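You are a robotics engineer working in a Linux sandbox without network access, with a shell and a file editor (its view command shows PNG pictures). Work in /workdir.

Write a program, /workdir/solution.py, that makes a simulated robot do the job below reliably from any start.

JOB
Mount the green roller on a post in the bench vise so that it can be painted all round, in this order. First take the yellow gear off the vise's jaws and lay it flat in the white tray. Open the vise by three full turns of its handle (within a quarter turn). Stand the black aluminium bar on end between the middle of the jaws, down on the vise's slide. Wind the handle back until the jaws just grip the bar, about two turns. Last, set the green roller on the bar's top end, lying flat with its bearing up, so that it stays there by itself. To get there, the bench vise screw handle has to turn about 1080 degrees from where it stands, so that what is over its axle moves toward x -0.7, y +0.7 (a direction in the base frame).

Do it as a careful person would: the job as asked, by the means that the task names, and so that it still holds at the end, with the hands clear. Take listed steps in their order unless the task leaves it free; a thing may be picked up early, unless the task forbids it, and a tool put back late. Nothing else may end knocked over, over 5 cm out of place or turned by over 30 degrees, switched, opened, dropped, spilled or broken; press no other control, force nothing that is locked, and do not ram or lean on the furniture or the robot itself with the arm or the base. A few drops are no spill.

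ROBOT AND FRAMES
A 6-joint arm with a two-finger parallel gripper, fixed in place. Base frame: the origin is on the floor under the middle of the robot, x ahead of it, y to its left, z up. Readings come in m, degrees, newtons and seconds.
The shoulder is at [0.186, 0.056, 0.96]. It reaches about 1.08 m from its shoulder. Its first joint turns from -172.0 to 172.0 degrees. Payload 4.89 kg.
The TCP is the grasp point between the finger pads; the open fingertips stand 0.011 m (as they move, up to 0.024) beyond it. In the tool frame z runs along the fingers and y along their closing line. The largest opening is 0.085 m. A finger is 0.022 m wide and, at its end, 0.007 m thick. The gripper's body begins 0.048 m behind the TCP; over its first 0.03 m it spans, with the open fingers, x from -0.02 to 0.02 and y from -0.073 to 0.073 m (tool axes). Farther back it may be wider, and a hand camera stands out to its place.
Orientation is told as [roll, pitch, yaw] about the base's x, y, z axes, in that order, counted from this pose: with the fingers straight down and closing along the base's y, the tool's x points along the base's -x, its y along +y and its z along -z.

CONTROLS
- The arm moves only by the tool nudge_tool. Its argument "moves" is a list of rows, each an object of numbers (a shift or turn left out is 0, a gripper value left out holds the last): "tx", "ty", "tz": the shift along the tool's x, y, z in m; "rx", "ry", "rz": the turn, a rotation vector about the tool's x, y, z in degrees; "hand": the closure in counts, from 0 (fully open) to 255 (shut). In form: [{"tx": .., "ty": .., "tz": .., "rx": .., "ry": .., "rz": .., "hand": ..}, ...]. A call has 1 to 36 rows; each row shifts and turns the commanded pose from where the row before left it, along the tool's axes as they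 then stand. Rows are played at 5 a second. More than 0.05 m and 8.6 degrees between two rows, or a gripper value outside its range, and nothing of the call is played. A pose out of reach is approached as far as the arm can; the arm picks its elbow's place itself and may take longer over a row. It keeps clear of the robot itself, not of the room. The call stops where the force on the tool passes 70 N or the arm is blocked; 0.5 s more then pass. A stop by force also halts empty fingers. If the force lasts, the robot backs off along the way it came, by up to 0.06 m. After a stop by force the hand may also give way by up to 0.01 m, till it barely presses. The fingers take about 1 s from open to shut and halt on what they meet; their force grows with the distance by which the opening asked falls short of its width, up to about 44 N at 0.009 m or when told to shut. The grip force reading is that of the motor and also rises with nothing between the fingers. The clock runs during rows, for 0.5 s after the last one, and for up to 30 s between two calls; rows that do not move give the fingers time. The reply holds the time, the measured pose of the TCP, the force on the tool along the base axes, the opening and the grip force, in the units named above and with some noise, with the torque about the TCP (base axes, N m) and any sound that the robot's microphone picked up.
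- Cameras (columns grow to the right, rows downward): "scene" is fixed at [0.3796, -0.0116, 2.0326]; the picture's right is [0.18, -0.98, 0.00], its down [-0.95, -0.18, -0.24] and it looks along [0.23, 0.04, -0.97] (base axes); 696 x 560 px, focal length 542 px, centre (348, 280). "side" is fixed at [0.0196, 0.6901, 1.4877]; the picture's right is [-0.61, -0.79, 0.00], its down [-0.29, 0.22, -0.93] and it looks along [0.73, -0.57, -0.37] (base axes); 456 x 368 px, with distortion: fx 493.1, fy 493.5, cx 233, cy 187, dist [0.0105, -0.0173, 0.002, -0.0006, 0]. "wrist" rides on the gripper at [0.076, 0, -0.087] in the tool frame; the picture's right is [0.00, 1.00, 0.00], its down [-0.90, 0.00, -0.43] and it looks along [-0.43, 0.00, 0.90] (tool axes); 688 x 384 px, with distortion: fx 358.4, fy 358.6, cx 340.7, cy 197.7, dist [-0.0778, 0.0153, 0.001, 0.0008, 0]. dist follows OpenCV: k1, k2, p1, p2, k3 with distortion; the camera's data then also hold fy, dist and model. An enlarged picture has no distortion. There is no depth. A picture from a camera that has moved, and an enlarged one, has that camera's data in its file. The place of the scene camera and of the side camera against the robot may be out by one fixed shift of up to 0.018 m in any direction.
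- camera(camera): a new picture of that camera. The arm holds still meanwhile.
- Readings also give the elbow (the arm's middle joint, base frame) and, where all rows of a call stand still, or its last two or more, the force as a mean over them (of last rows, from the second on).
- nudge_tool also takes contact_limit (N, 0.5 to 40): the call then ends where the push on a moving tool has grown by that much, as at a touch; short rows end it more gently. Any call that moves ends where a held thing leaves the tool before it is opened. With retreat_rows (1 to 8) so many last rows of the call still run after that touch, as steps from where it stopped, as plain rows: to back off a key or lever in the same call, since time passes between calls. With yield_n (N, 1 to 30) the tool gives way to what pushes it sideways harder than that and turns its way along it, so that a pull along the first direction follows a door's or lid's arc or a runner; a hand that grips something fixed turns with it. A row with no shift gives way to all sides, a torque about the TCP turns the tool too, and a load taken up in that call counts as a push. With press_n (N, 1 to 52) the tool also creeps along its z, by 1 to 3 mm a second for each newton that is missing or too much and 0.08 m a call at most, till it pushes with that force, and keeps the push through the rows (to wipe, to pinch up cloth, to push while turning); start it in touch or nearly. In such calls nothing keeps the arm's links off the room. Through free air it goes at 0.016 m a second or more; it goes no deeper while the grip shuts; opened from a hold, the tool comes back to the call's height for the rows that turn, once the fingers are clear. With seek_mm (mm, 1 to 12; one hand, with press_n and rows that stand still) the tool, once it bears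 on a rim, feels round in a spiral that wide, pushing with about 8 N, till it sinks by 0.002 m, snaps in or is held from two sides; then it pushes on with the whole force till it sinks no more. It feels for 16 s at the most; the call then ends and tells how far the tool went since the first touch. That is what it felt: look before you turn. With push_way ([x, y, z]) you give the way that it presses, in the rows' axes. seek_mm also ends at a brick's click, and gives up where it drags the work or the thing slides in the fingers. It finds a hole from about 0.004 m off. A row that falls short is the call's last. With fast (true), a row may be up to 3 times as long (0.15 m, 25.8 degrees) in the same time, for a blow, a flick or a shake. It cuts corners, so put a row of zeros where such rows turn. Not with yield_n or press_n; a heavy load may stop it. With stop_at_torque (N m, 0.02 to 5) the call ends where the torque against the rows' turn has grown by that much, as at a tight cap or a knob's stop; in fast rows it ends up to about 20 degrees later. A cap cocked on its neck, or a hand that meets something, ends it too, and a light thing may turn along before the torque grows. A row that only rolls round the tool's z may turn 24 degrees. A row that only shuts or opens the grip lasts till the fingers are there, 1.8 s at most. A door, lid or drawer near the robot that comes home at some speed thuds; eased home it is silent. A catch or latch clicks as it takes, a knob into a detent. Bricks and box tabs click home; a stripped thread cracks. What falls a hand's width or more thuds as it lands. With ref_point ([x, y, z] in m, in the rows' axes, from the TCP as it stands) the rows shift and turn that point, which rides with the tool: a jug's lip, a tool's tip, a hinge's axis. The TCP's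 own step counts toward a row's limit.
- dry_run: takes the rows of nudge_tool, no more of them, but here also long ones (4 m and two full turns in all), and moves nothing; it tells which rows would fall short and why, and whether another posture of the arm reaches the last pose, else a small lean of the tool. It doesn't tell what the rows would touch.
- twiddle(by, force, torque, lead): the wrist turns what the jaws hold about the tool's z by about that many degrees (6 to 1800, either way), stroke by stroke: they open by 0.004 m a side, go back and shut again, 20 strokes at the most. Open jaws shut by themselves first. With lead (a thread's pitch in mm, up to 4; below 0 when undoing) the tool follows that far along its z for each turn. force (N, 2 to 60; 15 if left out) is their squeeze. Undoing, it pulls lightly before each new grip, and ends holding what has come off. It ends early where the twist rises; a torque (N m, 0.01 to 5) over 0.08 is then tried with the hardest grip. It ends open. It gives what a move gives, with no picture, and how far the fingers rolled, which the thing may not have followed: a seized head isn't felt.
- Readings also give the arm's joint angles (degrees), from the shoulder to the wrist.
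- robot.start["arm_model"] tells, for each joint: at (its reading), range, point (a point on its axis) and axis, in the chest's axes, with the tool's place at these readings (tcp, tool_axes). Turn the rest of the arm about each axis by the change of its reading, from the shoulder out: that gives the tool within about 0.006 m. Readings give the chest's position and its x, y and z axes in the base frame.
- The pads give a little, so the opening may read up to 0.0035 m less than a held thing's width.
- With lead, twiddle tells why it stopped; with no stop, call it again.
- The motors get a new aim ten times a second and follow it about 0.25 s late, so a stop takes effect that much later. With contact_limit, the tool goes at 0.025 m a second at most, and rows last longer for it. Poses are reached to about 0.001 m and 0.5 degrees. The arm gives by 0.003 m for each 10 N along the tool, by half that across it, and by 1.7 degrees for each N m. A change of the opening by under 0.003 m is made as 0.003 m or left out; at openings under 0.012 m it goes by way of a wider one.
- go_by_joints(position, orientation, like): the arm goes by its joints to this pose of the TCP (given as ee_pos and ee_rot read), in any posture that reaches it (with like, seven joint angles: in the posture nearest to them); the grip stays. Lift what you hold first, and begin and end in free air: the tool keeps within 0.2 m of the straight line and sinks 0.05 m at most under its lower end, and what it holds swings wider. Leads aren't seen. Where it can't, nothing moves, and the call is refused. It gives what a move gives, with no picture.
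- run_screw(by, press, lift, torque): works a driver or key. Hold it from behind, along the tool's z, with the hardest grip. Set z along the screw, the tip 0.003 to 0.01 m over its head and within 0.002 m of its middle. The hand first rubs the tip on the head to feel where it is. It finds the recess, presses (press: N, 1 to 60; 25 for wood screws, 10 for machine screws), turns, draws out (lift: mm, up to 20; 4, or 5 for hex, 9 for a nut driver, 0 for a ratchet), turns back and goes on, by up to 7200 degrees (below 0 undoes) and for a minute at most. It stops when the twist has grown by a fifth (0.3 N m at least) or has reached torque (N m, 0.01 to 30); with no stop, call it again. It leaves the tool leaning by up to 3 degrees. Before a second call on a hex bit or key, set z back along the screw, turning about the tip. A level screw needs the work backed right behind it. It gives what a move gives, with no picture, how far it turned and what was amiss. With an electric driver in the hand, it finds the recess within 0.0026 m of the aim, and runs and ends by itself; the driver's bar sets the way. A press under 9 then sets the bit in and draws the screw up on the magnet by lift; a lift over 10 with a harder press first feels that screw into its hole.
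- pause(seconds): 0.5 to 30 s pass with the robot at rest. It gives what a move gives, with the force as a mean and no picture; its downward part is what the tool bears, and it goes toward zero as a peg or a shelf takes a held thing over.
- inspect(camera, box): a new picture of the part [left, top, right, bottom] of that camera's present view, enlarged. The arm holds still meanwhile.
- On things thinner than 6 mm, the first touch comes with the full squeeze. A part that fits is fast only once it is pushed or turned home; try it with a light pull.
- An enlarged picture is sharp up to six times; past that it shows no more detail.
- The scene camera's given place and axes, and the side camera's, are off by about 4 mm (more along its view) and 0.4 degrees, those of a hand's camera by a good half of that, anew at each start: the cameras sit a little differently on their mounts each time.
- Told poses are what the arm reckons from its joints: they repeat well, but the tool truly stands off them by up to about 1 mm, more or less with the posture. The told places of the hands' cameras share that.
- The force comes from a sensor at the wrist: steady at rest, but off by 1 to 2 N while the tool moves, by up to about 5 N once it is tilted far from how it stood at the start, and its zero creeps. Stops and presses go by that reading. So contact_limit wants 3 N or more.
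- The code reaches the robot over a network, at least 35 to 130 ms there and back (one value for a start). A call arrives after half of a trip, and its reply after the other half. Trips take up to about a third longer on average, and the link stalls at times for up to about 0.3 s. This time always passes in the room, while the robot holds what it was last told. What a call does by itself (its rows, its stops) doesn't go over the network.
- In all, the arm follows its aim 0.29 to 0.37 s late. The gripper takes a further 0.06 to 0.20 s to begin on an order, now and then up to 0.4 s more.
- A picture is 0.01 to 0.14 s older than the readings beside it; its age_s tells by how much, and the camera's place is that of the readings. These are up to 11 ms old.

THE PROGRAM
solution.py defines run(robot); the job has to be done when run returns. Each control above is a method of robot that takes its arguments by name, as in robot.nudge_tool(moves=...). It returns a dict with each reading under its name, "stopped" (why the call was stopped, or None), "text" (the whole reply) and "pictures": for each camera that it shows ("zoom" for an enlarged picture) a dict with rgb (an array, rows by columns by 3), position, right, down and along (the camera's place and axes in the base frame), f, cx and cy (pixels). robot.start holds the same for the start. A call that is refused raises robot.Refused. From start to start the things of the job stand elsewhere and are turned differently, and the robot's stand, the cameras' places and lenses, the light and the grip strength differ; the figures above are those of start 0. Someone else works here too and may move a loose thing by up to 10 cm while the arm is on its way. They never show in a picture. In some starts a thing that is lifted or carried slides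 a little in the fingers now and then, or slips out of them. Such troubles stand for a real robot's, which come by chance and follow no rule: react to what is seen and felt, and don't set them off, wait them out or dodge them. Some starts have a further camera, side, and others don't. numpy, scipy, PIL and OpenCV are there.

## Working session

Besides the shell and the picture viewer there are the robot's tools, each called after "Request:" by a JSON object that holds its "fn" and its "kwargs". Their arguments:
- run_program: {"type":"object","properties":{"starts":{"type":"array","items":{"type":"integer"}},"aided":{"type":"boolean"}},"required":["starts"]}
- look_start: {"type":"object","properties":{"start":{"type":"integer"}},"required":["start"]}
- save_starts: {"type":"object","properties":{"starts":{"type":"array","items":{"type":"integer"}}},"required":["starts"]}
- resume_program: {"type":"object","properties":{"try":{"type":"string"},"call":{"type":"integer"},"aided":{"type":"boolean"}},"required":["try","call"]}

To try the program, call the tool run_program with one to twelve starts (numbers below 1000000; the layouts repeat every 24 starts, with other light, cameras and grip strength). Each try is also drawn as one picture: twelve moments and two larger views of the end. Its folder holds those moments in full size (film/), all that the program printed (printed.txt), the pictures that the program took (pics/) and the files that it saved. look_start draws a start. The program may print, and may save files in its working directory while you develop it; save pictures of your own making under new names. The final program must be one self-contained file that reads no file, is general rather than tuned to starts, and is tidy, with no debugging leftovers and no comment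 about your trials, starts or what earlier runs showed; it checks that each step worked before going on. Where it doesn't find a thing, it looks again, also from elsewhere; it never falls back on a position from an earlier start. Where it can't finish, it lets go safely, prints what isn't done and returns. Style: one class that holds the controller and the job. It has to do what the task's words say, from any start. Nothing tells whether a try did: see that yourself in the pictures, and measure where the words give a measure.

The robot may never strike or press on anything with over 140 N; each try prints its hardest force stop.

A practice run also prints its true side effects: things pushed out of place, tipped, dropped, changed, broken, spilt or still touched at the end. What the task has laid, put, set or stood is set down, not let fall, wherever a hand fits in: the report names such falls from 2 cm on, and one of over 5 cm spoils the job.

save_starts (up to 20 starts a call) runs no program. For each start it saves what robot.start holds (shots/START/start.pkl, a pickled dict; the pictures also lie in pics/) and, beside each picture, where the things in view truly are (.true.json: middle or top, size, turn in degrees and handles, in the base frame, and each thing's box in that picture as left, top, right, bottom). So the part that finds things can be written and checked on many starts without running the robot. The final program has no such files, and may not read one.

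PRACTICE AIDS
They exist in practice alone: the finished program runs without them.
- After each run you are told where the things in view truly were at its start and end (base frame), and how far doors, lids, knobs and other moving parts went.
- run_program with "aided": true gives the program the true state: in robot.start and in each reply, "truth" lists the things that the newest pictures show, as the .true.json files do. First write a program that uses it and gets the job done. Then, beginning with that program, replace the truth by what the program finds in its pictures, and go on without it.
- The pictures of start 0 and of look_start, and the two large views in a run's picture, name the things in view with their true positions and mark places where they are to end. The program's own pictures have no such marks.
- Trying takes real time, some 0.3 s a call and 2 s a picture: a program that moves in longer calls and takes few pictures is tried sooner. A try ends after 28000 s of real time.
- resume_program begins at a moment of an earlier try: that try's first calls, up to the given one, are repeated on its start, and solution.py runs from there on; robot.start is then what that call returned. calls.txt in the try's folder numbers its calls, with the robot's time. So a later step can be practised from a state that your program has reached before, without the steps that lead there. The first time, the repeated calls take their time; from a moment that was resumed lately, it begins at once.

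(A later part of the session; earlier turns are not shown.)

```bash
cd /workdir && grep -v "refine\|push_on\|plan_ferry -> None\|look_at" $(ls -d runs/*_start19 | tail -1)/log.txt | cut -c1-190 | tail -n +11 | head -70
```

```text
     #13 [34] search bar -> (P[-362.3  -20.4  895. ] y41 t0.0, 0.922)  (0.6s)
   #13 [34] find bar -> P[-362.3  -20.4  895. ] y41 t0.0  (0.7s)
       #15 [36] search bar -> (P[-362.2  -20.7  895. ] y41 t0.0, 0.9181)  (0.6s)
     #15 [36] find bar -> P[-362.2  -20.7  895. ] y41 t0.0  (0.7s)
       #15 [36] plan_ferry -> (P[-351.   -73.6  902. ] y-64 t80.0, arr(16, 4, 4), arr(58, 4, 4), [-0.4013  0.028   0.905 ])  (0.4s)
       #15 [36] plan_ferry -> (P[-311.   -73.6  902. ] y-64 t80.0, arr(18, 4, 4), arr(58, 4, 4), [-0.3613  0.028   0.905 ])  (0.4s)
       #15 [36] plan_ferry -> (P[-351.   -58.6  902. ] y-64 t80.0, arr(17, 4, 4), arr(58, 4, 4), [-0.4013  0.043   0.905 ])  (0.4s)
       #15 [36] plan_ferry -> (P[-311.   -58.6  902. ] y-64 t80.0, arr(18, 4, 4), arr(58, 4, 4), [-0.3613  0.043   0.905 ])  (0.4s)
       #15 [36] plan_ferry -> (P[-271.   -73.6  902. ] y-64 t80.0, arr(20, 4, 4), arr(58, 4, 4), [-0.3213  0.028   0.905 ])  (0.4s)
       #15 [36] plan_ferry -> (P[-271.   -58.6  902. ] y-64 t80.0, arr(20, 4, 4), arr(58, 4, 4), [-0.3213  0.043   0.905 ])  (0.4s)
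     #15 [36] plan_bar_shift fn -> None  (16.6s)
       #17 [55] search bar -> (P[-362.3  -20.4  895. ] y41 t0.0, 0.8357)  (0.6s)
     #17 [55] find bar -> P[-362.3  -20.4  895. ] y41 t0.0  (0.6s)
       #17 [55] plan_ferry -> (P[-351.   -73.6  902. ] y-64 t80.0, arr(16, 4, 4), arr(59, 4, 4), [-0.4013  0.028   0.905 ])  (0.4s)
       #17 [55] plan_ferry -> (P[-311.   -73.6  902. ] y-64 t80.0, arr(18, 4, 4), arr(59, 4, 4), [-0.3613  0.028   0.905 ])  (0.4s)
       #17 [55] plan_ferry -> (P[-351.   -58.6  902. ] y-64 t80.0, arr(17, 4, 4), arr(59, 4, 4), [-0.4013  0.043   0.905 ])  (0.4s)
       #17 [55] plan_ferry -> (P[-311.   -58.6  902. ] y-64 t80.0, arr(18, 4, 4), arr(59, 4, 4), [-0.3613  0.043   0.905 ])  (0.5s)
       #17 [55] plan_ferry -> (P[-271.   -73.6  902. ] y-64 t80.0, arr(20, 4, 4), arr(59, 4, 4), [-0.3213  0.028   0.905 ])  (0.4s)
       #17 [55] plan_ferry -> (P[-271.   -58.6  902. ] y-64 t80.0, arr(20, 4, 4), arr(59, 4, 4), [-0.3213  0.043   0.905 ])  (0.4s)
     #17 [55] plan_bar_shift fn -> None  (15.6s)
```

```bash
cd /workdir && ls && wc -l src/*.py && cat build.sh && awk 'length>120 {print FILENAME": "FNR}' src/*.py
```

```text
build.sh
dev
drop.sh
pics
runs
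shots
solution.py
src
src_v015
src_v018
src_v020
src_v029
src_v031
src_v036
src_v038
start0
summ.py
summ2.py
v
   88 src/a_head.py
  284 src/b_geom.py
   90 src/c_motion.py
  238 src/d_plan.py
  353 src/e_see.py
  392 src/f_job.py
 1445 total
#!/bin/bash
cd /workdir; cat src/a_head.py src/b_geom.py src/c_motion.py src/d_plan.py src/e_see.py src/f_job.py > solution.py
[ "$1" = dev ] && cat dev/logwrap.py >> solution.py
python3 -c "import ast;ast.parse(open('/workdir/solution.py').read())"
src/e_see.py: 296
src/f_job.py: 19
```

```bash
cd /workdir && cat src/a_head.py src/b_geom.py src/c_motion.py
```

```text
"""Mount the green roller on a post in the bench vise.

Poses are 4 x 4 matrices in the vise frame: its origin lies on the floor under the
middle of the fixed jaw's face, x runs along the screw toward the handle, y toward
the back of the bench and z up.  Lengths are in m and angles in degrees.
"""
import itertools

import cv2
import numpy as np
from scipy.ndimage import map_coordinates
from scipy.optimize import least_squares
from scipy.spatial.transform import Rotation


class ViseJob:
    """The controller and the job."""

    # The arm.
    UPPER_ARM, FOREARM, SIDE_STEP, WRIST, TOOL = 0.425, 0.392, 0.134, 0.100, 0.242
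    JOINTS = [0, 1, 3, 4, 5, 6]
    JOINT_LOW = np.array([-160.0, -25.0, 9.0, -60.0, 14.0, -171.0])
    JOINT_HIGH = np.array([160.0, 105.0, 152.0, 265.0, 160.0, 171.0])
    FINGERS_DOWN = np.diag([-1.0, 1.0, -1.0, 1.0])
    FULL_OPENING = 0.085
    CAMERA_AT, CAMERA_AIM = np.array([0.076, 0.0, -0.087]), np.array([-0.431, 0.0, 0.902])

    # The vise and the things.
    BENCH_EDGE, BENCH_Z, SLIDE_Z, AXLE_Z, JAW_Z = -0.0506, 0.885, 0.965, 0.970, 1.042
    PITCH, PLATE = 0.004, 0.0055
    HANDLE_X, FINGER_LAG = 0.071, 12.0
    HANDLE_LENGTH, CRANK_RADIUS = 0.140, 0.090
    BAR_LENGTH, BAR_WIDTH, SEAT = 0.120, 0.020, 0.048
    GEAR_RADIUS, GEAR_DISC, GEAR_HEIGHT, HUB_RADIUS, TOOTH_DEPTH = 0.026, 0.008, 0.018, 0.009, 0.004
    ROLLER_RADIUS, ROLLER_HEIGHT, BEARING_TOP = 0.025, 0.016, 0.0225
    BEARING_RINGS = (0.011, 0.0087, 0.006, 0.00365)
    TRAY_HALF, TRAY_HEIGHT, TRAY_FLOOR = np.array([0.065, 0.055]), 0.040, 0.004
    GOOD_FIT = {"vise": 0.42, "tray": 0.72, "gear": 0.5, "roller": 0.5, "bar": 0.42, "pads": 0.8}

    # What stands fixed round the vise, as (name, lowest corner, highest corner).
    FIXTURES = [
        ("bench", (-1.10, -0.056, 0.0), (0.055, 0.70, BENCH_Z)),
        ("vise", (-0.125, -0.055, BENCH_Z), (0.023, 0.055, 0.925)),
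        ("vise", (-0.138, -0.030, 0.920), (-0.018, 0.030, 0.983)),
        ("vise", (-0.080, -0.030, 0.970), (-0.025, 0.030, 1.036)),
        ("vise", (-0.040, -0.030, 1.010), (0.0, 0.030, JAW_Z)),
        ("vise", (-0.0055, -0.045, 1.017), (0.0, 0.045, JAW_Z)),
        ("printer", (-0.396, 0.079, BENCH_Z), (-0.070, 0.55, 0.927)),
        ("printer", (-0.309, 0.074, 0.920), (-0.291, 0.10, 0.938)),
        ("printer", (-0.189, 0.074, 0.920), (-0.171, 0.10, 0.938)),
        ("printer", (-0.352, 0.096, 0.920), (-0.122, 0.38, 0.970)),
        ("printer", (-0.550, 0.230, BENCH_Z), (0.010, 0.45, 1.36)),
        ("overhead", (-0.315, 0.195, 1.05), (-0.240, 0.24, 1.20)),
        ("overhead", (-0.550, 0.150, 1.17), (-0.270, 0.24, 1.33)),
        ("printer", (-1.00, 0.085, BENCH_Z), (-0.541, 0.55, 1.48)),
        ("overhead", (-0.550, 0.100, 1.33), (-0.470, 0.55, 1.42)),
        ("chair", (-0.75, -0.57, 0.0), (-0.31, -0.42, 0.96)),
        ("chair", (-0.75, -0.50, 0.0), (-0.28, 0.0, 0.58)),
        ("floor", (0.05, -0.15, 0.0), (0.80, 0.70, 0.68)),
        ("wall", (-1.50, -1.50, 0.0), (-1.08, 0.70, 2.5)),
        ("wall", (-1.50, 0.60, 0.0), (1.50, 0.90, 2.5)),
    ]
    # The parts that the screw moves, with x counted from the moving jaw's face.
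    SLIDING_PARTS = [
        ("vise", (-0.2175, -0.017, 0.929), (0.020, 0.017, SLIDE_Z)),
        ("vise", (0.0, -0.045, 1.017), (0.0055, 0.045, JAW_Z)),
        ("vise", (0.0, -0.030, 1.005), (0.042, 0.030, JAW_Z)),
        ("vise", (0.016, -0.030, 0.918), (0.058, 0.030, 1.010)),
        ("vise", (0.050, -0.022, 0.948), (0.084, 0.022, 0.992)),
    ]

    def __init__(self, robot):
        self.robot = robot
        self.reading = robot.start
        self.shoulder = np.add(robot.start["chest position"], robot.start["arm_model"]["point"][0])
        self.vise = np.eye(4)       # the vise frame in the base frame
        self.first_gap = 0.016      # between the jaws, before the handle is turned
        self.handle_angle = 0.0     # from hanging down, rising as the vise opens
        self.style = None           # how the hand stands to push the handle round
        self.things = {}            # name: pose of the middle of its underside (bar: of its middle)
        self.held = None            # (name, its pose in the tool frame)
        self.upset = set()          # the names of things that may no longer lie level
        self.gear_on_hub = False    # whether the gear lies upside down
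        self.post = None            # the middle of the bar's top end, once it stands
        self.vantages = []          # where the tool has stood for a look
        self.mounts = {"wrist": np.eye(4), "scene": np.eye(4)}      # corrections of the cameras' told poses
        self.random = np.random.default_rng(0)

    # ------------------------------------------------------------------ geometry

    @staticmethod
    def turn(axis, degrees):
        """Turns about x (0), y (1) or z (2); an array of angles gives a stack of poses."""
        angle = np.radians(degrees)
        pose = np.tile(np.eye(4), np.shape(angle) + (1, 1))
        i, j = (axis + 1) % 3, (axis + 2) % 3
        pose[..., i, i] = pose[..., j, j] = np.cos(angle)
        pose[..., j, i] = np.sin(angle)
        pose[..., i, j] = -np.sin(angle)
        return pose

    @staticmethod
    def shift(x=0.0, y=0.0, z=0.0):
        """A shift; arrays give a stack of poses."""
        step = np.stack(np.broadcast_arrays(x, y, z), -1)
        pose = np.tile(np.eye(4), step.shape[:-1] + (1, 1))
        pose[..., :3, 3] = step
        return pose

    def motion(self, move, spin):
        """Poses from shifts and rotation vectors."""
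        pose = self.shift(*np.moveaxis(move, -1, 0))
        pose[..., :3, :3] = Rotation.from_rotvec(spin, degrees=True).as_matrix()
        return pose

    @staticmethod
    def apply(pose, points):
        return np.asarray(points) @ np.swapaxes(pose[..., :3, :3], -1, -2) + pose[..., None, :3, 3]

    @staticmethod
    def grid(*ranges):
        """All combinations of values from the ranges, as one array for each range."""
        return np.array(list(itertools.product(*ranges)), float).T

    @staticmethod
    def wrap(degrees, period=360.0):
        return (degrees + period / 2) % period - period / 2

    @staticmethod
    def yaw(pose, axis=0):
        return np.degrees(np.arctan2(pose[..., 1, axis], pose[..., 0, axis]))

    @staticmethod
    def difference(a, b):
        """The shift and the rotation vector that lead from pose a to pose b, in a's axes."""
        step = np.linalg.inv(a) @ b
        return step[..., :3, 3], Rotation.from_matrix(step[..., :3, :3]).as_rotvec(degrees=True)

    def attitude(self, heading, tilt):
        """Level fingers that lean from straight down toward the camera's side, which faces `heading`."""
        return self.turn(2, np.add(heading, 180.0)) @ self.turn(1, tilt) @ self.FINGERS_DOWN

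    def line(self, corners, step=0.02, turn_step=6.0):
        """Poses along straight lines through the corners, without the first."""
        poses = []
        for a, b in zip(corners, corners[1:]):
            move, spin = self.difference(a, b)
            count = int(max(np.linalg.norm(move) / step, np.linalg.norm(spin) / turn_step)) + 1
            share = np.linspace(0, 1, count + 1)[1:, None]
            poses.extend(a @ self.motion(share * move, share * spin))
        return np.array(poses)

    # ---------------------------------------------------------------- kinematics

    @property
    def tool_in_base(self):
        roll, pitch, yaw = self.reading["ee_rot"]
        return (self.shift(*self.reading["ee_pos"]) @ self.turn(2, yaw) @ self.turn(1, pitch)
                @ self.turn(0, roll) @ self.FINGERS_DOWN)

    @property
    def tool(self):
        return np.linalg.inv(self.vise) @ self.tool_in_base

    @property
    def joints(self):
        return np.array(self.reading["joint angles"], float)[self.JOINTS]

    @property
    def arm_base(self):
        return np.linalg.inv(self.vise) @ self.shift(*self.shoulder)

    def links(self, joints):
        """The frames of upper arm, forearm, first and second wrist link, and of the tool."""
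        q = np.moveaxis(np.asarray(joints, float), -1, 0)
        upper = self.arm_base @ self.turn(2, q[0]) @ self.turn(1, q[1])
        fore = upper @ self.shift(z=self.UPPER_ARM) @ self.turn(1, q[2])
        wrist = fore @ self.shift(y=self.SIDE_STEP, z=self.FOREARM) @ self.turn(1, -q[3])
        hand = wrist @ self.shift(self.WRIST) @ self.turn(0, 90 - q[4])
        tool = hand @ self.shift(z=-self.TOOL) @ self.turn(2, -q[5]) @ self.FINGERS_DOWN
        return upper, fore, wrist, hand, tool

    def solve_joints(self, poses):
        """Joint angles (elbow up) for tool poses, and whether each can be reached."""
        tool = np.linalg.inv(self.arm_base) @ poses
        x, y = np.moveaxis(tool[..., :2, 3] - self.TOOL * tool[..., :2, 2], -1, 0)
        side = np.arcsin(np.minimum(self.SIDE_STEP / np.hypot(x, y), 1))
        swing = self.wrap(np.degrees(np.arctan2(y, x) - side))
        hand = self.turn(2, -swing) @ tool @ self.FINGERS_DOWN @ self.shift(z=self.TOOL)
        pitch = np.degrees(np.arctan2(hand[..., 0, 2], hand[..., 2, 2]))
        bend = np.degrees(np.arcsin(np.clip(hand[..., 1, 2], -1, 1)))
        roll = -self.yaw(self.turn(0, bend) @ self.turn(1, -pitch) @ hand)
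        ahead = hand[..., 0, 3] - self.WRIST * np.cos(np.radians(pitch))
        up = hand[..., 2, 3] + self.WRIST * np.sin(np.radians(pitch))
        a, b = self.UPPER_ARM, self.FOREARM
        elbow = np.arccos(np.clip((ahead ** 2 + up ** 2 - a * a - b * b) / (2 * a * b), -1, 1))
        lean = np.degrees(np.arctan2(ahead, up) - np.arctan2(b * np.sin(elbow), a + b * np.cos(elbow)))
        elbow = np.degrees(elbow)
        q = np.stack([swing, lean, elbow, (lean + elbow - pitch + 76) % 360 - 76, bend + 90, roll], -1)
        return q, ((q > self.JOINT_LOW) & (q < self.JOINT_HIGH)).all(-1) & (self.off_mast(q) > 0)

    def off_mast(self, joints):
        """How far the first joint may swing before the arm meets the mast on its stand, or the mast's head."""
        swing, lean, elbow = np.moveaxis(joints[..., :3], -1, 0)
        wrist = self.UPPER_ARM * np.cos(np.radians(lean)) + self.FOREARM * np.cos(np.radians(lean + elbow))
        least = np.maximum(np.interp(lean, (25, 30, 40, 45, 50, 60), (-107, -110, -114, -119, -127, -148)),
                           np.interp(wrist, (0.49, 0.53, 0.62), (-150, -85, -65)))
        return np.minimum(swing - least, np.interp(lean, (-20, -10, 20), (75, 87, 124)) - swing)

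    def strain(self, joints):
        """A cost that rises as joints near their limits."""
        spares = [joints - self.JOINT_LOW, self.JOINT_HIGH - joints, self.off_mast(joints)[..., None]]
        return 2 * np.exp(-np.concatenate(spares, -1).clip(0) / 6).sum(-1)

    # ---------------------------------------------------------------- collisions

    def gap_at(self, handle_angle):
        return self.first_gap + self.PITCH * handle_angle / 360

    @property
    def jaw_gap(self):
        return self.gap_at(self.handle_angle)

    @staticmethod
    def beads(rods):
        """Rows of (x, y, z, radius) that fill rods given as (end, end, radius)."""
        rows = []
        for a, b, radius in rods:
            count = int(np.linalg.norm(np.subtract(b, a)) / max(1.2 * radius, 0.006)) + 2
            rows.append(np.c_[np.linspace(a, b, count), np.full(count, radius)])
        return np.vstack(rows)

    @staticmethod
    def fingertip(opening):
        """How far the fingertips stand beyond the TCP."""
        return 0.024 - 0.013 * ((opening - 0.009) / 0.076) ** 2

    def hand_beads(self, opening):
        """The fingers, their links, the body and the camera, in the tool frame."""
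        y, tip = opening / 2, self.fingertip(opening)
        knuckle = (0.056 + min(0.007, 0.16 * opening), -0.064 - 0.3 * opening)
        rods = [((x, y + 0.0035, tip - 0.0035), (x, y + 0.0035, tip - 0.034), 0.0035)
                for x in (-0.0075, 0, 0.0075)]
        for s in (-1, 1):
            rods += [((0.0045 * s, y + 0.0095, tip - 0.010), (0.0045 * s, y + 0.0095, tip - 0.036), 0.0035),
                     ((0.008 * s, y + 0.008, tip - 0.046), (0.008 * s, y + 0.022, tip - 0.054), 0.0075),
                     ((0.007 * s, y + 0.022, tip - 0.054), (0.007 * s, *knuckle), 0.008),
                     ((0.013 * s, y + 0.007, tip - 0.044), (0.013 * s, 0.013, -0.080), 0.007)]
        rods += [((0, *knuckle), (0, 0.030, -0.095), 0.012), ((0, 0.012, -0.064), (0, 0.024, -0.085), 0.017)]
        finger = self.beads(rods)
        body = self.beads([((0, 0, -0.125), (0, 0, -0.20), 0.046),
                           ((-0.048, -0.022, -0.089), (-0.048, 0.022, -0.089), 0.011),
                           ((-0.045, -0.020, -0.113), (-0.045, 0.020, -0.113), 0.016),
                           ((0.081, -0.005, -0.100), (0.081, 0.005, -0.100), 0.024)])
        return np.vstack([finger, finger * (1, -1, 1, 1), body])

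    def disc(self, name):
        """The radius of the gear or the roller, and the heights of its rim's lower and upper edge."""
        if name == "roller":
            return self.ROLLER_RADIUS, 0.0, self.ROLLER_HEIGHT
        low = (self.GEAR_HEIGHT - self.GEAR_DISC) * self.gear_on_hub
        return self.GEAR_RADIUS, low, low + self.GEAR_DISC

    def width(self, name):
        """The width of a thing where it is gripped: the gear is taken by its hub, if that is on top."""
        if name == "bar":
            return self.BAR_WIDTH
        return 2 * (self.HUB_RADIUS if name == "gear" and not self.gear_on_hub else self.disc(name)[0])

    def thing_beads(self, name):
        if name == "bar":
            end = self.BAR_LENGTH / 2 - 0.005
            return self.beads([((-end, y, z), (end, y, z), 0.006)
                               for y in (-0.005, 0.005) for z in (-0.005, 0.005)])
        radius, low, high = self.disc(name)
        half = (high - low) / 2
        ring = self.apply(self.turn(2, np.arange(0, 360, 20)), [(radius - half, 0, low + half)])[:, 0]
        return np.c_[np.vstack([ring, (0, 0, half)]), np.full(len(ring) + 1, half)]

    def arm_beads(self, frames):
        """The beads of each arm link for the frames that `links` gives, with room to spare."""
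        side = self.SIDE_STEP
        shapes = [[((0, side, 0.1), (0, side, self.UPPER_ARM), 0.072)],
                  [((0, side, 0), (0, 0, 0), 0.075), ((0, 0.007, 0), (0, 0.007, self.FOREARM), 0.058)],
                  [((0, -side - 0.01, 0), (0, 0, 0), 0.06), ((-0.02, 0, 0), (self.WRIST, 0, 0), 0.06)],
                  [((0, 0, 0.02), (0, 0, -0.06), 0.058)]]
        return [self.place(frame, self.beads(rods)) for frame, rods in zip(frames, shapes)]

    def place(self, poses, beads):
        points = self.apply(poses, beads[:, :3])
        return np.concatenate([points, np.broadcast_to(beads[:, 3:], points.shape[:-1] + (1,))], -1)

    def obstacles(self, skip=()):
        """Boxes as (pose, lowest corner, highest corner)."""
        boxes = [(name, np.eye(4), low, high) for name, low, high in self.FIXTURES]
        boxes += [(name, self.shift(self.jaw_gap), low, high) for name, low, high in self.SLIDING_PARTS]
        handle = self.shift(self.jaw_gap + self.HANDLE_X, 0, self.AXLE_Z) @ self.turn(0, self.handle_angle)
        boxes.append(("handle", handle, (-0.008, -0.008, -self.HANDLE_LENGTH - 0.005), (0.008, 0.008, 0.025)))
        for name, pose in self.things.items():
            if name == "tray":
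                (x, y), top, wall = self.TRAY_HALF, self.TRAY_HEIGHT, 0.004
                boxes += [(name, pose @ self.turn(2, angle), (a - wall, -b, 0), (a, b, top))
                          for angle, a, b in ((0, x, y), (90, y, x), (180, x, y), (270, y, x))]
            elif name == "bar":
                half = np.array([self.BAR_LENGTH, self.BAR_WIDTH, self.BAR_WIDTH]) / 2
                boxes.append((name, pose, -half, half))
            else:
                radius, _, top = self.disc(name)
                boxes += [(name, pose @ self.turn(2, angle), (-radius, -0.42 * radius, 0), (radius, 0.42 * radius, top))
                          for angle in (0, 45, 90, 135)]
                boxes.append((name, pose, (-0.01, -0.01, 0), (0.01, 0.01, self.BEARING_TOP)))
        return [box[1:] for box in boxes if box[0] not in skip]

    def overhangs(self, beads, skip):
        """For each obstacle, how far the beads' middles lie outside it along each of its axes, and its top."""
        points = np.ascontiguousarray(beads.reshape(-1, 4)[:, :3].T, np.float32)
        for pose, low, high in self.obstacles(skip):
            axes, half = pose[:3, :3], np.subtract(high, low) / 2
            middle = np.add(low, high) / 2 + pose[:3, 3] @ axes
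            outside = np.float32(axes.T) @ points
            outside -= np.float32(middle[:, None])
            np.abs(outside, out=outside)
            outside -= np.float32(half[:, None])
            yield np.maximum(outside, 0, out=outside), axes, axes[2] @ middle + np.abs(axes[2]) @ half

    def distance(self, beads, skip=()):
        """How far each set of beads stays from the obstacles."""
        squares = np.inf
        for outside, _, _ in self.overhangs(beads, skip):
            squares = np.minimum(squares, np.einsum("ij,ij->j", outside, outside))
        return (np.sqrt(squares).reshape(beads.shape[:-1]) - beads[..., 3]).min(-1)

    def rise_needed(self, beads, skip=()):
        """How far each set of beads must be raised to pass over what lies below or just beside it."""
        heights, radii = beads.reshape(-1, 4)[:, 2:].T
        ground = np.zeros(len(heights))
        for outside, axes, top in self.overhangs(beads, skip):
            aside = np.linalg.norm(outside[np.abs(axes[2]) < 0.1], axis=0)
            ground[(aside < radii + 0.007) & (ground < top)] = top
        return (ground + radii - heights).reshape(beads.shape[:-1]).max(-1)

    def clearance(self, joints, opening, held=None, skip=()):
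        """How far arm, hand and load stay from the room and from the robot's own body."""
        frames = self.links(joints)
        hand = self.hand_beads(opening)
        if held:
            hand = np.vstack([hand, self.place(held[1], self.thing_beads(held[0]))])
            skip = (*skip, held[0])
        arm = self.arm_beads(frames)
        room = self.distance(np.concatenate([*arm, self.place(frames[-1], hand)], -2), skip)
        ball = self.place(frames[-1], np.array([(0, 0, -0.045, 0.085), (0.07, 0, -0.10, 0.035)]))
        column = self.place(self.arm_base + 0 * frames[0], self.beads([((0, 0, 0), (0, 0, -0.3), 0.12)]))
        body = np.concatenate([arm[0], arm[1], column], -2)
        apart = np.linalg.norm(ball[..., :, None, :3] - body[..., None, :, :3], axis=-1)
        own = (apart - ball[..., :, None, 3] - body[..., None, :, 3]).min((-1, -2))
        return np.minimum(room, own + 0.02)

    def room_at(self, poses, opening, held=None, skip=()):
        """The clearance at tool poses; -1 where they are out of reach."""
        joints, reached = self.solve_joints(poses)
        room = np.full(reached.shape, -1.0)
        if reached.any():
            room[reached] = self.clearance(joints[reached], opening, held, skip)
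        return room

    def room_along(self, poses, opening, held=None, skip=()):
        """The least clearance along a path; -1 if the arm cannot follow it smoothly."""
        joints, reached = self.solve_joints(poses)
        if not reached.all() or (len(poses) > 1 and np.abs(np.diff(joints, axis=0)).max() > 30):
            return -1.0
        return self.clearance(joints, opening, held, skip).min()

    # -------------------------------------------------------------------- motion

    @property
    def opening(self):
        return float(np.clip(self.reading["finger_gap"], 0, self.FULL_OPENING))

    def play(self, poses, **options):
        """Lead the tool through the poses; gives the reason if it was stopped."""
        for first in range(0, len(poses), 36):
            part = np.concatenate([[self.tool], poses[first:first + 36]])
            steps = np.hstack(self.difference(part[:-1], part[1:]))
            rows = [dict(zip(("tx", "ty", "tz", "rx", "ry", "rz"), map(float, step))) for step in steps]
            self.reading = self.robot.nudge_tool(moves=rows, **options)
            if self.reading["stopped"]:
                return self.reading["stopped"]
            move, spin = self.difference(self.tool, part[-1])
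            if np.linalg.norm(move) > 0.006 or np.linalg.norm(spin) > 2.5:
                return "the arm fell short"
        return None

    def move(self, *corners, step=0.02, **options):
        return self.play(self.line([self.tool, *corners], step), **options)

    def set_hand(self, opening):
        counts = int(round(255 * (1 - np.clip(opening / self.FULL_OPENING, 0, 1))))
        self.reading = self.robot.nudge_tool(moves=[{"hand": counts}, {"hand": counts}])

    def joint_path(self, corners, step, turn_step):
        """Joint angles along straight lines in joint space, with short steps of the tool."""
        path = []
        for a, b in zip(corners, corners[1:]):
            poses = self.links(np.linspace(a, b, 21))[-1]
            move, spin = (np.linalg.norm(part, axis=1).max() for part in self.difference(poses[:-1], poses[1:]))
            count = int(20 * max(move / step, spin / turn_step)) + 1
            path.extend(np.linspace(a, b, count + 1)[1:])

    def route(self, goal):
        """Corners in joint space that lead through free air to the goal, found by growing ways from both ends."""
        ends = np.array([self.joints, goal])
        tips = self.links(ends)[-1][:, :3, 3]
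        spare = self.clearance(ends, self.opening, self.held) - 0.003
        least_swing = min(2.0, self.off_mast(ends).min() - 1)
        margin = 0.03

        def free(a, b):
            path = self.joint_path([a, b], 0.015, 6.0)
            away = np.linalg.norm(self.links(path)[-1][:, None, :3, 3] - tips, axis=-1)
            needed = np.minimum(margin, (spare + 0.15 * away).min(1))
            return (self.off_mast(path).min() > least_swing
                    and (self.clearance(path, self.opening, self.held) > needed).all())

        def shorten(corners):
            reach = next(k for k in range(len(corners) - 1, 0, -1) if k == 1 or free(corners[0], corners[k]))
            return [corners[0]] + (shorten(corners[reach:]) if reach < len(corners) - 1 else [corners[-1]])

        if free(*ends):
            return list(ends)
        trees = [[ends[0]]], [[ends[1]]]
        for attempt in range(2000):
            margin = np.interp(attempt, (200, 800), (0.03, 0.01))
            own, other = trees[attempt % 2], trees[1 - attempt % 2]
            via = own[self.random.integers(len(own))][-1]
            via = via + self.random.uniform(0, 0.6) * (other[0][0] - via) - (0, self.random.uniform(0, 20), 0, 0, 0, 0)
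            via = via + self.random.normal(0, self.random.uniform(0, min(40, attempt)), 6) * (0.5, 0.5, 1, 1, 1, 1)
            via = np.clip(via, self.JOINT_LOW, self.JOINT_HIGH)
            ways = [min(tree, key=lambda way: np.abs(way[-1] - via).sum()) for tree in trees]
            joined = [free(way[-1], via) for way in ways]
            if all(joined):
                return shorten(ways[0] + [via] + ways[1][::-1])
            for tree, way in itertools.compress(zip(trees, ways), joined):
                tree.append(way + [via])
        raise RuntimeError("found no free way for the arm")

    def free_path(self, pose):
        """Tool poses that lead through free air to the pose."""
        goal, reached = self.solve_joints(pose)
        if not reached:
            raise RuntimeError("a pose is out of reach")
        return self.links(self.joint_path(self.route(goal), 0.04, 7.5))[-1]

    def travel(self, pose):
        for _ in range(3):
            stopped = self.play(self.free_path(pose))
            if not stopped:
                return
            if "fell short" not in stopped and "left the tool" not in stopped:
                break
        raise RuntimeError(f"the arm did not get through ({stopped})")
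```

```bash
cd /workdir && cat src/d_plan.py
```

```text
    # ------------------------------------------------------------ grips and ways

    def grip_opening(self, name, spare):
        return min(self.width(name) + 2 * spare, self.FULL_OPENING)

    def pinch(self, name, point, heading, tilt, roll=0.0):
        """Tool poses whose pads close round `point` with their lowest corner level with it."""
        tip, lean = self.fingertip(self.width(name)), np.radians(tilt)
        drop = tip * np.cos(lean) + 0.011 * np.abs(np.sin(lean))
        ahead = (tip - 0.005) * np.sin(lean) - 0.006 * np.clip(np.divide(tilt, 45), -1, 1) * np.cos(lean)
        return (self.shift(*np.moveaxis(point, -1, 0)) @ self.turn(2, heading) @ self.turn(0, roll)
                @ self.shift(-ahead, 0, drop) @ self.attitude(0, tilt))

    def viewpoint(self, pose, point, distance=0.23):
        """Tool poses, turned like `pose`, from which the hand's camera looks at the point."""
        ahead = self.CAMERA_AT + np.multiply.outer(distance, self.CAMERA_AIM)
        return self.shift(*point) @ self.shift(*-pose[..., :3, 3].T) @ pose @ self.shift(*-ahead.T)

    def carry_path(self, start, end, held, spin):
        """A low way for a load between two tool poses, on which it turns by `spin` about the vertical.

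        The load goes along a straight line as seen from above, and no higher than it must.
        """
        name, grip = held
        first, last = (start @ grip)[:3, 3], (end @ grip)[:3, 3]
        tip_over = self.difference(start, self.turn(2, -spin) @ end)[1]
        count = int(max(np.linalg.norm(last - first) / 0.02, (abs(spin) + np.linalg.norm(tip_over)) / 6)) + 3
        share = np.linspace(0, 1, count)[:, None]
        poses = np.tile(np.eye(4), (count, 1, 1))
        poses[:, :3, :3] = start[:3, :3] @ Rotation.from_rotvec(share * tip_over, degrees=True).as_matrix()
        poses = self.turn(2, share[:, 0] * spin) @ poses
        poses[:, :3, 3] = first + share * (last - first) - (poses @ grip)[:, :3, 3]
        beads = np.vstack([self.hand_beads(self.width(name)), self.place(grip, self.thing_beads(name))])
        height = poses[:, 2, 3] + self.rise_needed(self.place(poses, beads), (name, "overhead")) + 0.016
        steps = np.abs(np.arange(count) - np.arange(count)[:, None])
        poses[:, 2, 3] = (height - 0.018 * np.maximum(steps - 1, 0)).max(1)
        return poses

    def way(self, start, end, held):
        """The carry path that turns the short way round if it can, else the long way, or None."""
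        spin = self.wrap(self.yaw(end, 1) - self.yaw(start, 1))
        lift, opening = self.shift(z=0.004), self.width(held[0])
        for spin in (spin, spin - np.copysign(360, spin), 0)[:3 if abs(spin) > 60 else 1]:
            path = self.carry_path(start, end, held, spin)
            rise, fall = self.line([path[0], lift @ start], 0.008), self.line([path[-1], lift @ end], 0.008)
            if (self.room_along(path, opening, held) > 0.004 and self.room_along(fall, opening, held) > 0.0003
                    and self.room_along(rise, opening, held, tuple(self.things)) > 0.0003):
                return path
        return None

    def rate(self, poses, name, spare):
        """The cost of standing at tool poses with the fingers round a thing: infinite if they cannot."""
        opening = self.grip_opening(name, spare)
        room = self.room_at(poses, opening, skip=(name, "bench"))
        fits = room > 0.001
        for lift, needed in ((0.0, 0.0), (0.015, 0.001), (0.035, 0.001)):
            fits[fits] = self.room_at(self.shift(z=lift) @ poses[fits], opening, skip=(name,)) > needed
        cost = 4 * np.exp(-room.clip(0) / 0.004) + self.strain(self.solve_joints(poses)[0])
        return np.where(fits, cost, np.inf)

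    def rate_grasps(self, poses, name):
        """The cost of grasps, with that of the look at the thing that goes before."""
        cost = self.rate(poses, name, 0.003)
        fits = np.isfinite(cost)
        views = self.viewpoint(poses[fits], self.things[name][:3, 3])
        fits[fits] = self.room_at(views, self.FULL_OPENING) > 0.010
        steepness = -(poses[:, 2, :3] @ self.CAMERA_AIM)
        return np.where(fits, cost + 3 * (1 - steepness), np.inf)

    def choose(self, name, costs, grasps, releases):
        """The cheapest grasp and release that have a way between them, as (grasp, way, release); or None."""
        wrist_travel = np.abs(self.solve_joints(grasps)[0] - self.solve_joints(releases)[0])[:, 3:].sum(1)
        for index in np.argsort(costs + wrist_travel / 120)[:min(150, np.isfinite(costs).sum())]:
            grasp, release = grasps[index], releases[index]
            path = self.way(grasp, release, (name, np.linalg.inv(grasp) @ self.things[name]))
            if path is not None:
                return grasp, path, release
        return None

    def plan_disc(self, name, spots, spot_costs):
        """How to take the gear or the roller so that it can be laid flat at one of the spots."""
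        lift = np.array([0, 0, self.GEAR_DISC + 0.001 if name == "gear" else 0.002])
        headings = np.arange(0, 360, 7.5)
        options = []
        for tilt in (-46, -41, -35, -28, -20, -10, 0, 10, 20, 28, 35, 41, 46, 51, 56, 61):
            grasps = self.things[name] @ self.pinch(name, lift, headings, tilt)
            releases = self.pinch(name, spots[:, None] + lift, headings, tilt).reshape(-1, 4, 4)
            take = self.rate_grasps(grasps, name)
            leave = self.rate(releases, name, 0.004) + np.repeat(spot_costs, len(headings))
            i, j = np.array(list(itertools.product(np.argsort(take)[:24:3], np.argsort(leave)[:6]))).T
            options.append((take[i] + leave[j] + abs(tilt) / 60, grasps[i], releases[j]))
        return self.choose(name, *map(np.concatenate, zip(*options)))

    def spots(self, name):
        """Places for the roller on the post or for the gear in the tray, where those near a wall cost more."""
        if name == "roller":
            return self.post[None], np.zeros(1)
        free = self.TRAY_HALF - self.GEAR_RADIUS - 0.012
        shares = np.array(list(itertools.product((-1, -0.5, 0, 0.5, 1), repeat=2)))
        spots = np.c_[shares * free, np.full(len(shares), self.TRAY_FLOOR)]
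        return self.apply(self.things["tray"], spots), 1.5 * (shares ** 2).sum(1)

    def free_spots(self, name):
        """The most open places on the bench for the gear or the roller, and their costs."""
        poses, costs = (part[::24] for part in self.parking_places(name))
        best = np.argsort(costs)[:6]
        return poses[best, :3, 3], costs[best]

    def bar_grasps(self, offsets, tilts, heights, rolls=(0,)):
        """Grasps of the lying bar, the bar's pose for each with x toward its far end, and their costs."""
        bar = self.things["bar"]
        end, facing, offset, tilt, height, roll = np.array(list(itertools.product(
            (0, 180), (0, 180), offsets, tilts, heights, rolls))).T
        lying = self.shift(*bar[:3, 3]) @ self.turn(2, self.yaw(bar) + end)
        points = (lying @ self.shift(-offset, 0, height - self.BAR_WIDTH / 2))[:, :3, 3]
        poses = self.pinch("bar", points, self.yaw(lying) + facing, tilt, roll)
        return poses, lying, self.rate_grasps(poses, "bar") + 200 * height + np.abs(roll) / 8

    def standing_bar(self, heading):
        """The bar's pose on the slide, its x axis down and its z axis toward `heading`."""
        middle = self.shift(self.jaw_gap / 2, 0, self.SLIDE_Z + self.BAR_LENGTH / 2)
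        return middle @ self.turn(2, heading) @ self.turn(1, 90)

    def plan_bar(self):
        """How to take the lying bar by one end so that it can be stood between the jaws."""
        grasps, lying, take = self.bar_grasps((0.032, 0.042), np.arange(-50, 61, 10), (0.002, 0.006))
        options = []
        for heading, across in ((90, 0), (270, 0), (0, 2), (180, 2)):
            releases = self.standing_bar(heading) @ np.linalg.inv(lying) @ grasps
            options.append((take + self.rate(releases, "bar", 0.006) + across, grasps, releases))
        return self.choose("bar", *map(np.concatenate, zip(*options)))

    def plan_bar_shift(self, plan_next):
        """How to draw the bar out to an open part of the bench, from where the next thing can be done with it."""
        bar = self.things["bar"]
        grasps, _, take = self.bar_grasps((0.0, 0.025, 0.048), (-30, -15, 0, 15, 30, 45), (0.003, 0.008, 0.012),
                                          (-20, -13, -7, 0, 7, 13, 20))
        goals = [self.shift(x, y, bar[2, 3]) @ self.turn(2, self.yaw(bar) + spin)
                 for x in (-0.30, -0.34, -0.38) for y in (0.0, -0.015) for spin in (0, -25, 25, -50, 50, -75, 75)]
        effort = [np.linalg.norm(move) / 0.1 + abs(spin[2]) / 40
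                  for move, spin in (self.difference(bar, goal) for goal in goals)]
        for index in np.argsort(effort):
            goal = goals[index]
            if self.distance(self.place(goal, self.thing_beads("bar")), ("bar", "bench")) < 0.015:
                continue
            self.things["bar"] = goal
            useful = plan_next() is not None
            self.things["bar"] = bar
            releases = goal @ np.linalg.inv(bar) @ grasps
            for best in np.argsort(take)[:min(40, np.isfinite(take).sum()) * useful]:
                track = self.shift(z=0.004) @ self.line([grasps[best], releases[best]], 0.008)
                if (self.room_along(track, self.BAR_WIDTH, ("bar", np.linalg.inv(grasps[best]) @ bar)) > 0.0005
                        and np.isfinite(self.rate(releases[best:best + 1], "bar", 0.004)[0])):
                    return grasps[best], track, releases[best]
        return None

    def plan_ferry(self):
        """How to take the bar by one end, dip the other into the tray and roll off what lies on it; or None.

        Gives the grasp, the way to the tray, the tool's poses there, and the seat for the gear on the lying bar.
        """
        grasps, lying, take = self.bar_grasps((0.048,), (-80, -70, 70, 80), (0.002,))
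        spots, costs = self.spots("gear")
        spot, heading, side = self.grid(range(len(spots)), range(0, 360, 5), (-1, 1))
        beside = self.shift(*spots[spot.astype(int)].T) @ self.turn(2, heading) @ self.shift(y=0.01 * side)
        ends = (beside[:, None] @ self.turn(1, np.array([0, 20, 20, 20])) @ self.shift(-self.SEAT)
                @ self.turn(0, np.outer(side, (0, 0, 35, 65))))
        ends[..., 2, 3] += self.rise_needed(self.place(ends, self.thing_beads("bar")), ("bar", "gear"))
        options = []
        for index in np.flatnonzero(np.isfinite(take)):
            corners = ends @ np.linalg.inv(lying[index]) @ grasps[index]
            joints, reached = self.solve_joints(corners)
            cost = costs[spot.astype(int)] + self.strain(joints).max(1) / 4
            options += [(cost[k], index, corners[k]) for k in np.flatnonzero(reached.all(1))]
        for _, index, corners in sorted(options, key=lambda option: option[0])[:20]:
            held = "bar", np.linalg.inv(grasps[index]) @ self.things["bar"]
            path, tipping = self.way(grasps[index], corners[0], held), self.line(corners, 0.004, 1.5)
            seat = (lying[index] @ self.shift(self.SEAT, 0, self.BAR_WIDTH / 2))[:3, 3]
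            if path is not None and self.room_along(tipping, self.BAR_WIDTH, held) > 0:
                return grasps[index], path, tipping, seat
        return None

    def goals(self, name):
        """The poses in which a thing is where the job wants it, and their costs."""
        if name == "bar":
            return self.standing_bar(np.array([90, 270, 0, 180])), np.array([0, 0, 2, 2])
        spots, costs = self.spots(name)
        spins = self.turn(2, np.arange(0, 360, 7.5))
        return (self.shift(*spots.T)[:, None] @ spins).reshape(-1, 4, 4), np.repeat(costs, len(spins))

    def parking_places(self, name):
        """Poses on the open bench in which a thing can be laid aside, and their costs."""
        x, y, spin = self.grid(np.arange(-0.28, -0.50, -0.03), (-0.01, 0.01, 0.03), range(0, 360, 15))
        poses = self.shift(x, y, self.BENCH_Z + self.BAR_WIDTH / 2 * (name == "bar")) @ self.turn(2, spin)
        room = self.distance(self.place(poses, self.thing_beads(name)), (name, "bench"))
        return poses, np.where(room > 0.01, 10 * np.exp(-room.clip(0) / 0.02), np.inf)

    def plan_release(self, goals, costs):
        """The way that brings the load to the best of the goals, and the tool's pose there; or None."""
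        name, grip = self.held
        releases = goals @ np.linalg.inv(grip)
        move, spin = (np.linalg.norm(part, axis=1) for part in self.difference(self.tool, releases))
        costs = costs + self.rate(releases, name, 0.004) + move / 0.1 + spin / 20
        releases = releases[np.argsort(costs)[:min(60, np.isfinite(costs).sum())]]
        for release in releases:
            path = self.way(self.tool, release, self.held)
            if path is not None:
                return path, release
        for release in releases:
            above = self.way(release, release, self.held)
            if above is not None:
                return self.free_path(above[-1]), release
        return None

    def crank_poses(self, style, angles, back=0.0):
        """Tool poses that put the shut fingertips just through the plane in which the handle turns.

        The style is (heading, sway, tilt, roll); the sway keeps the wrist on a narrower round than the fingers.
        """
        heading, sway, tilt, roll = style
        across, down = np.sin(np.radians(angles)), np.cos(np.radians(angles))
        attitude = self.attitude(180 + heading - sway * across, tilt) @ self.turn(2, roll)
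        crossing = self.shift(self.gap_at(angles) + self.HANDLE_X + back, self.CRANK_RADIUS * across,
                              self.AXLE_Z - self.CRANK_RADIUS * down)
        return crossing @ attitude @ self.shift(z=0.013 / np.abs(attitude[..., 0, 2]) - self.fingertip(0))

    def plan_crank(self):
        """The style, near to square on and far from the arm's limits, in which the fingers go round the axle."""
        styles = np.array(list(itertools.product(range(-48, 49, 8), (0, 10, 20), range(52, 109, 8), (0, 90, -90, 180))))
        angles, backs = np.r_[0:361:15, 720:1081:15], np.repeat((0.0, 0.04), 25)
        rings = self.crank_poses(styles.T[..., None], angles, backs)
        joints, reached = self.solve_joints(rings)
        cost = (np.hypot(styles[:, 0], styles[:, 2] - 76) / 20 + styles[:, 1] / 20 + np.abs(styles[:, 3]) / 300
                + self.strain(joints).max(1))
        for index in np.argsort(np.where(reached.all(1), cost, np.inf))[:reached.all(1).sum()]:
            if self.room_along(rings[index], 0.0, skip=("handle",)) > 0.008:
                return styles[index]
        raise RuntimeError("the hand cannot go round the handle's axle")
```

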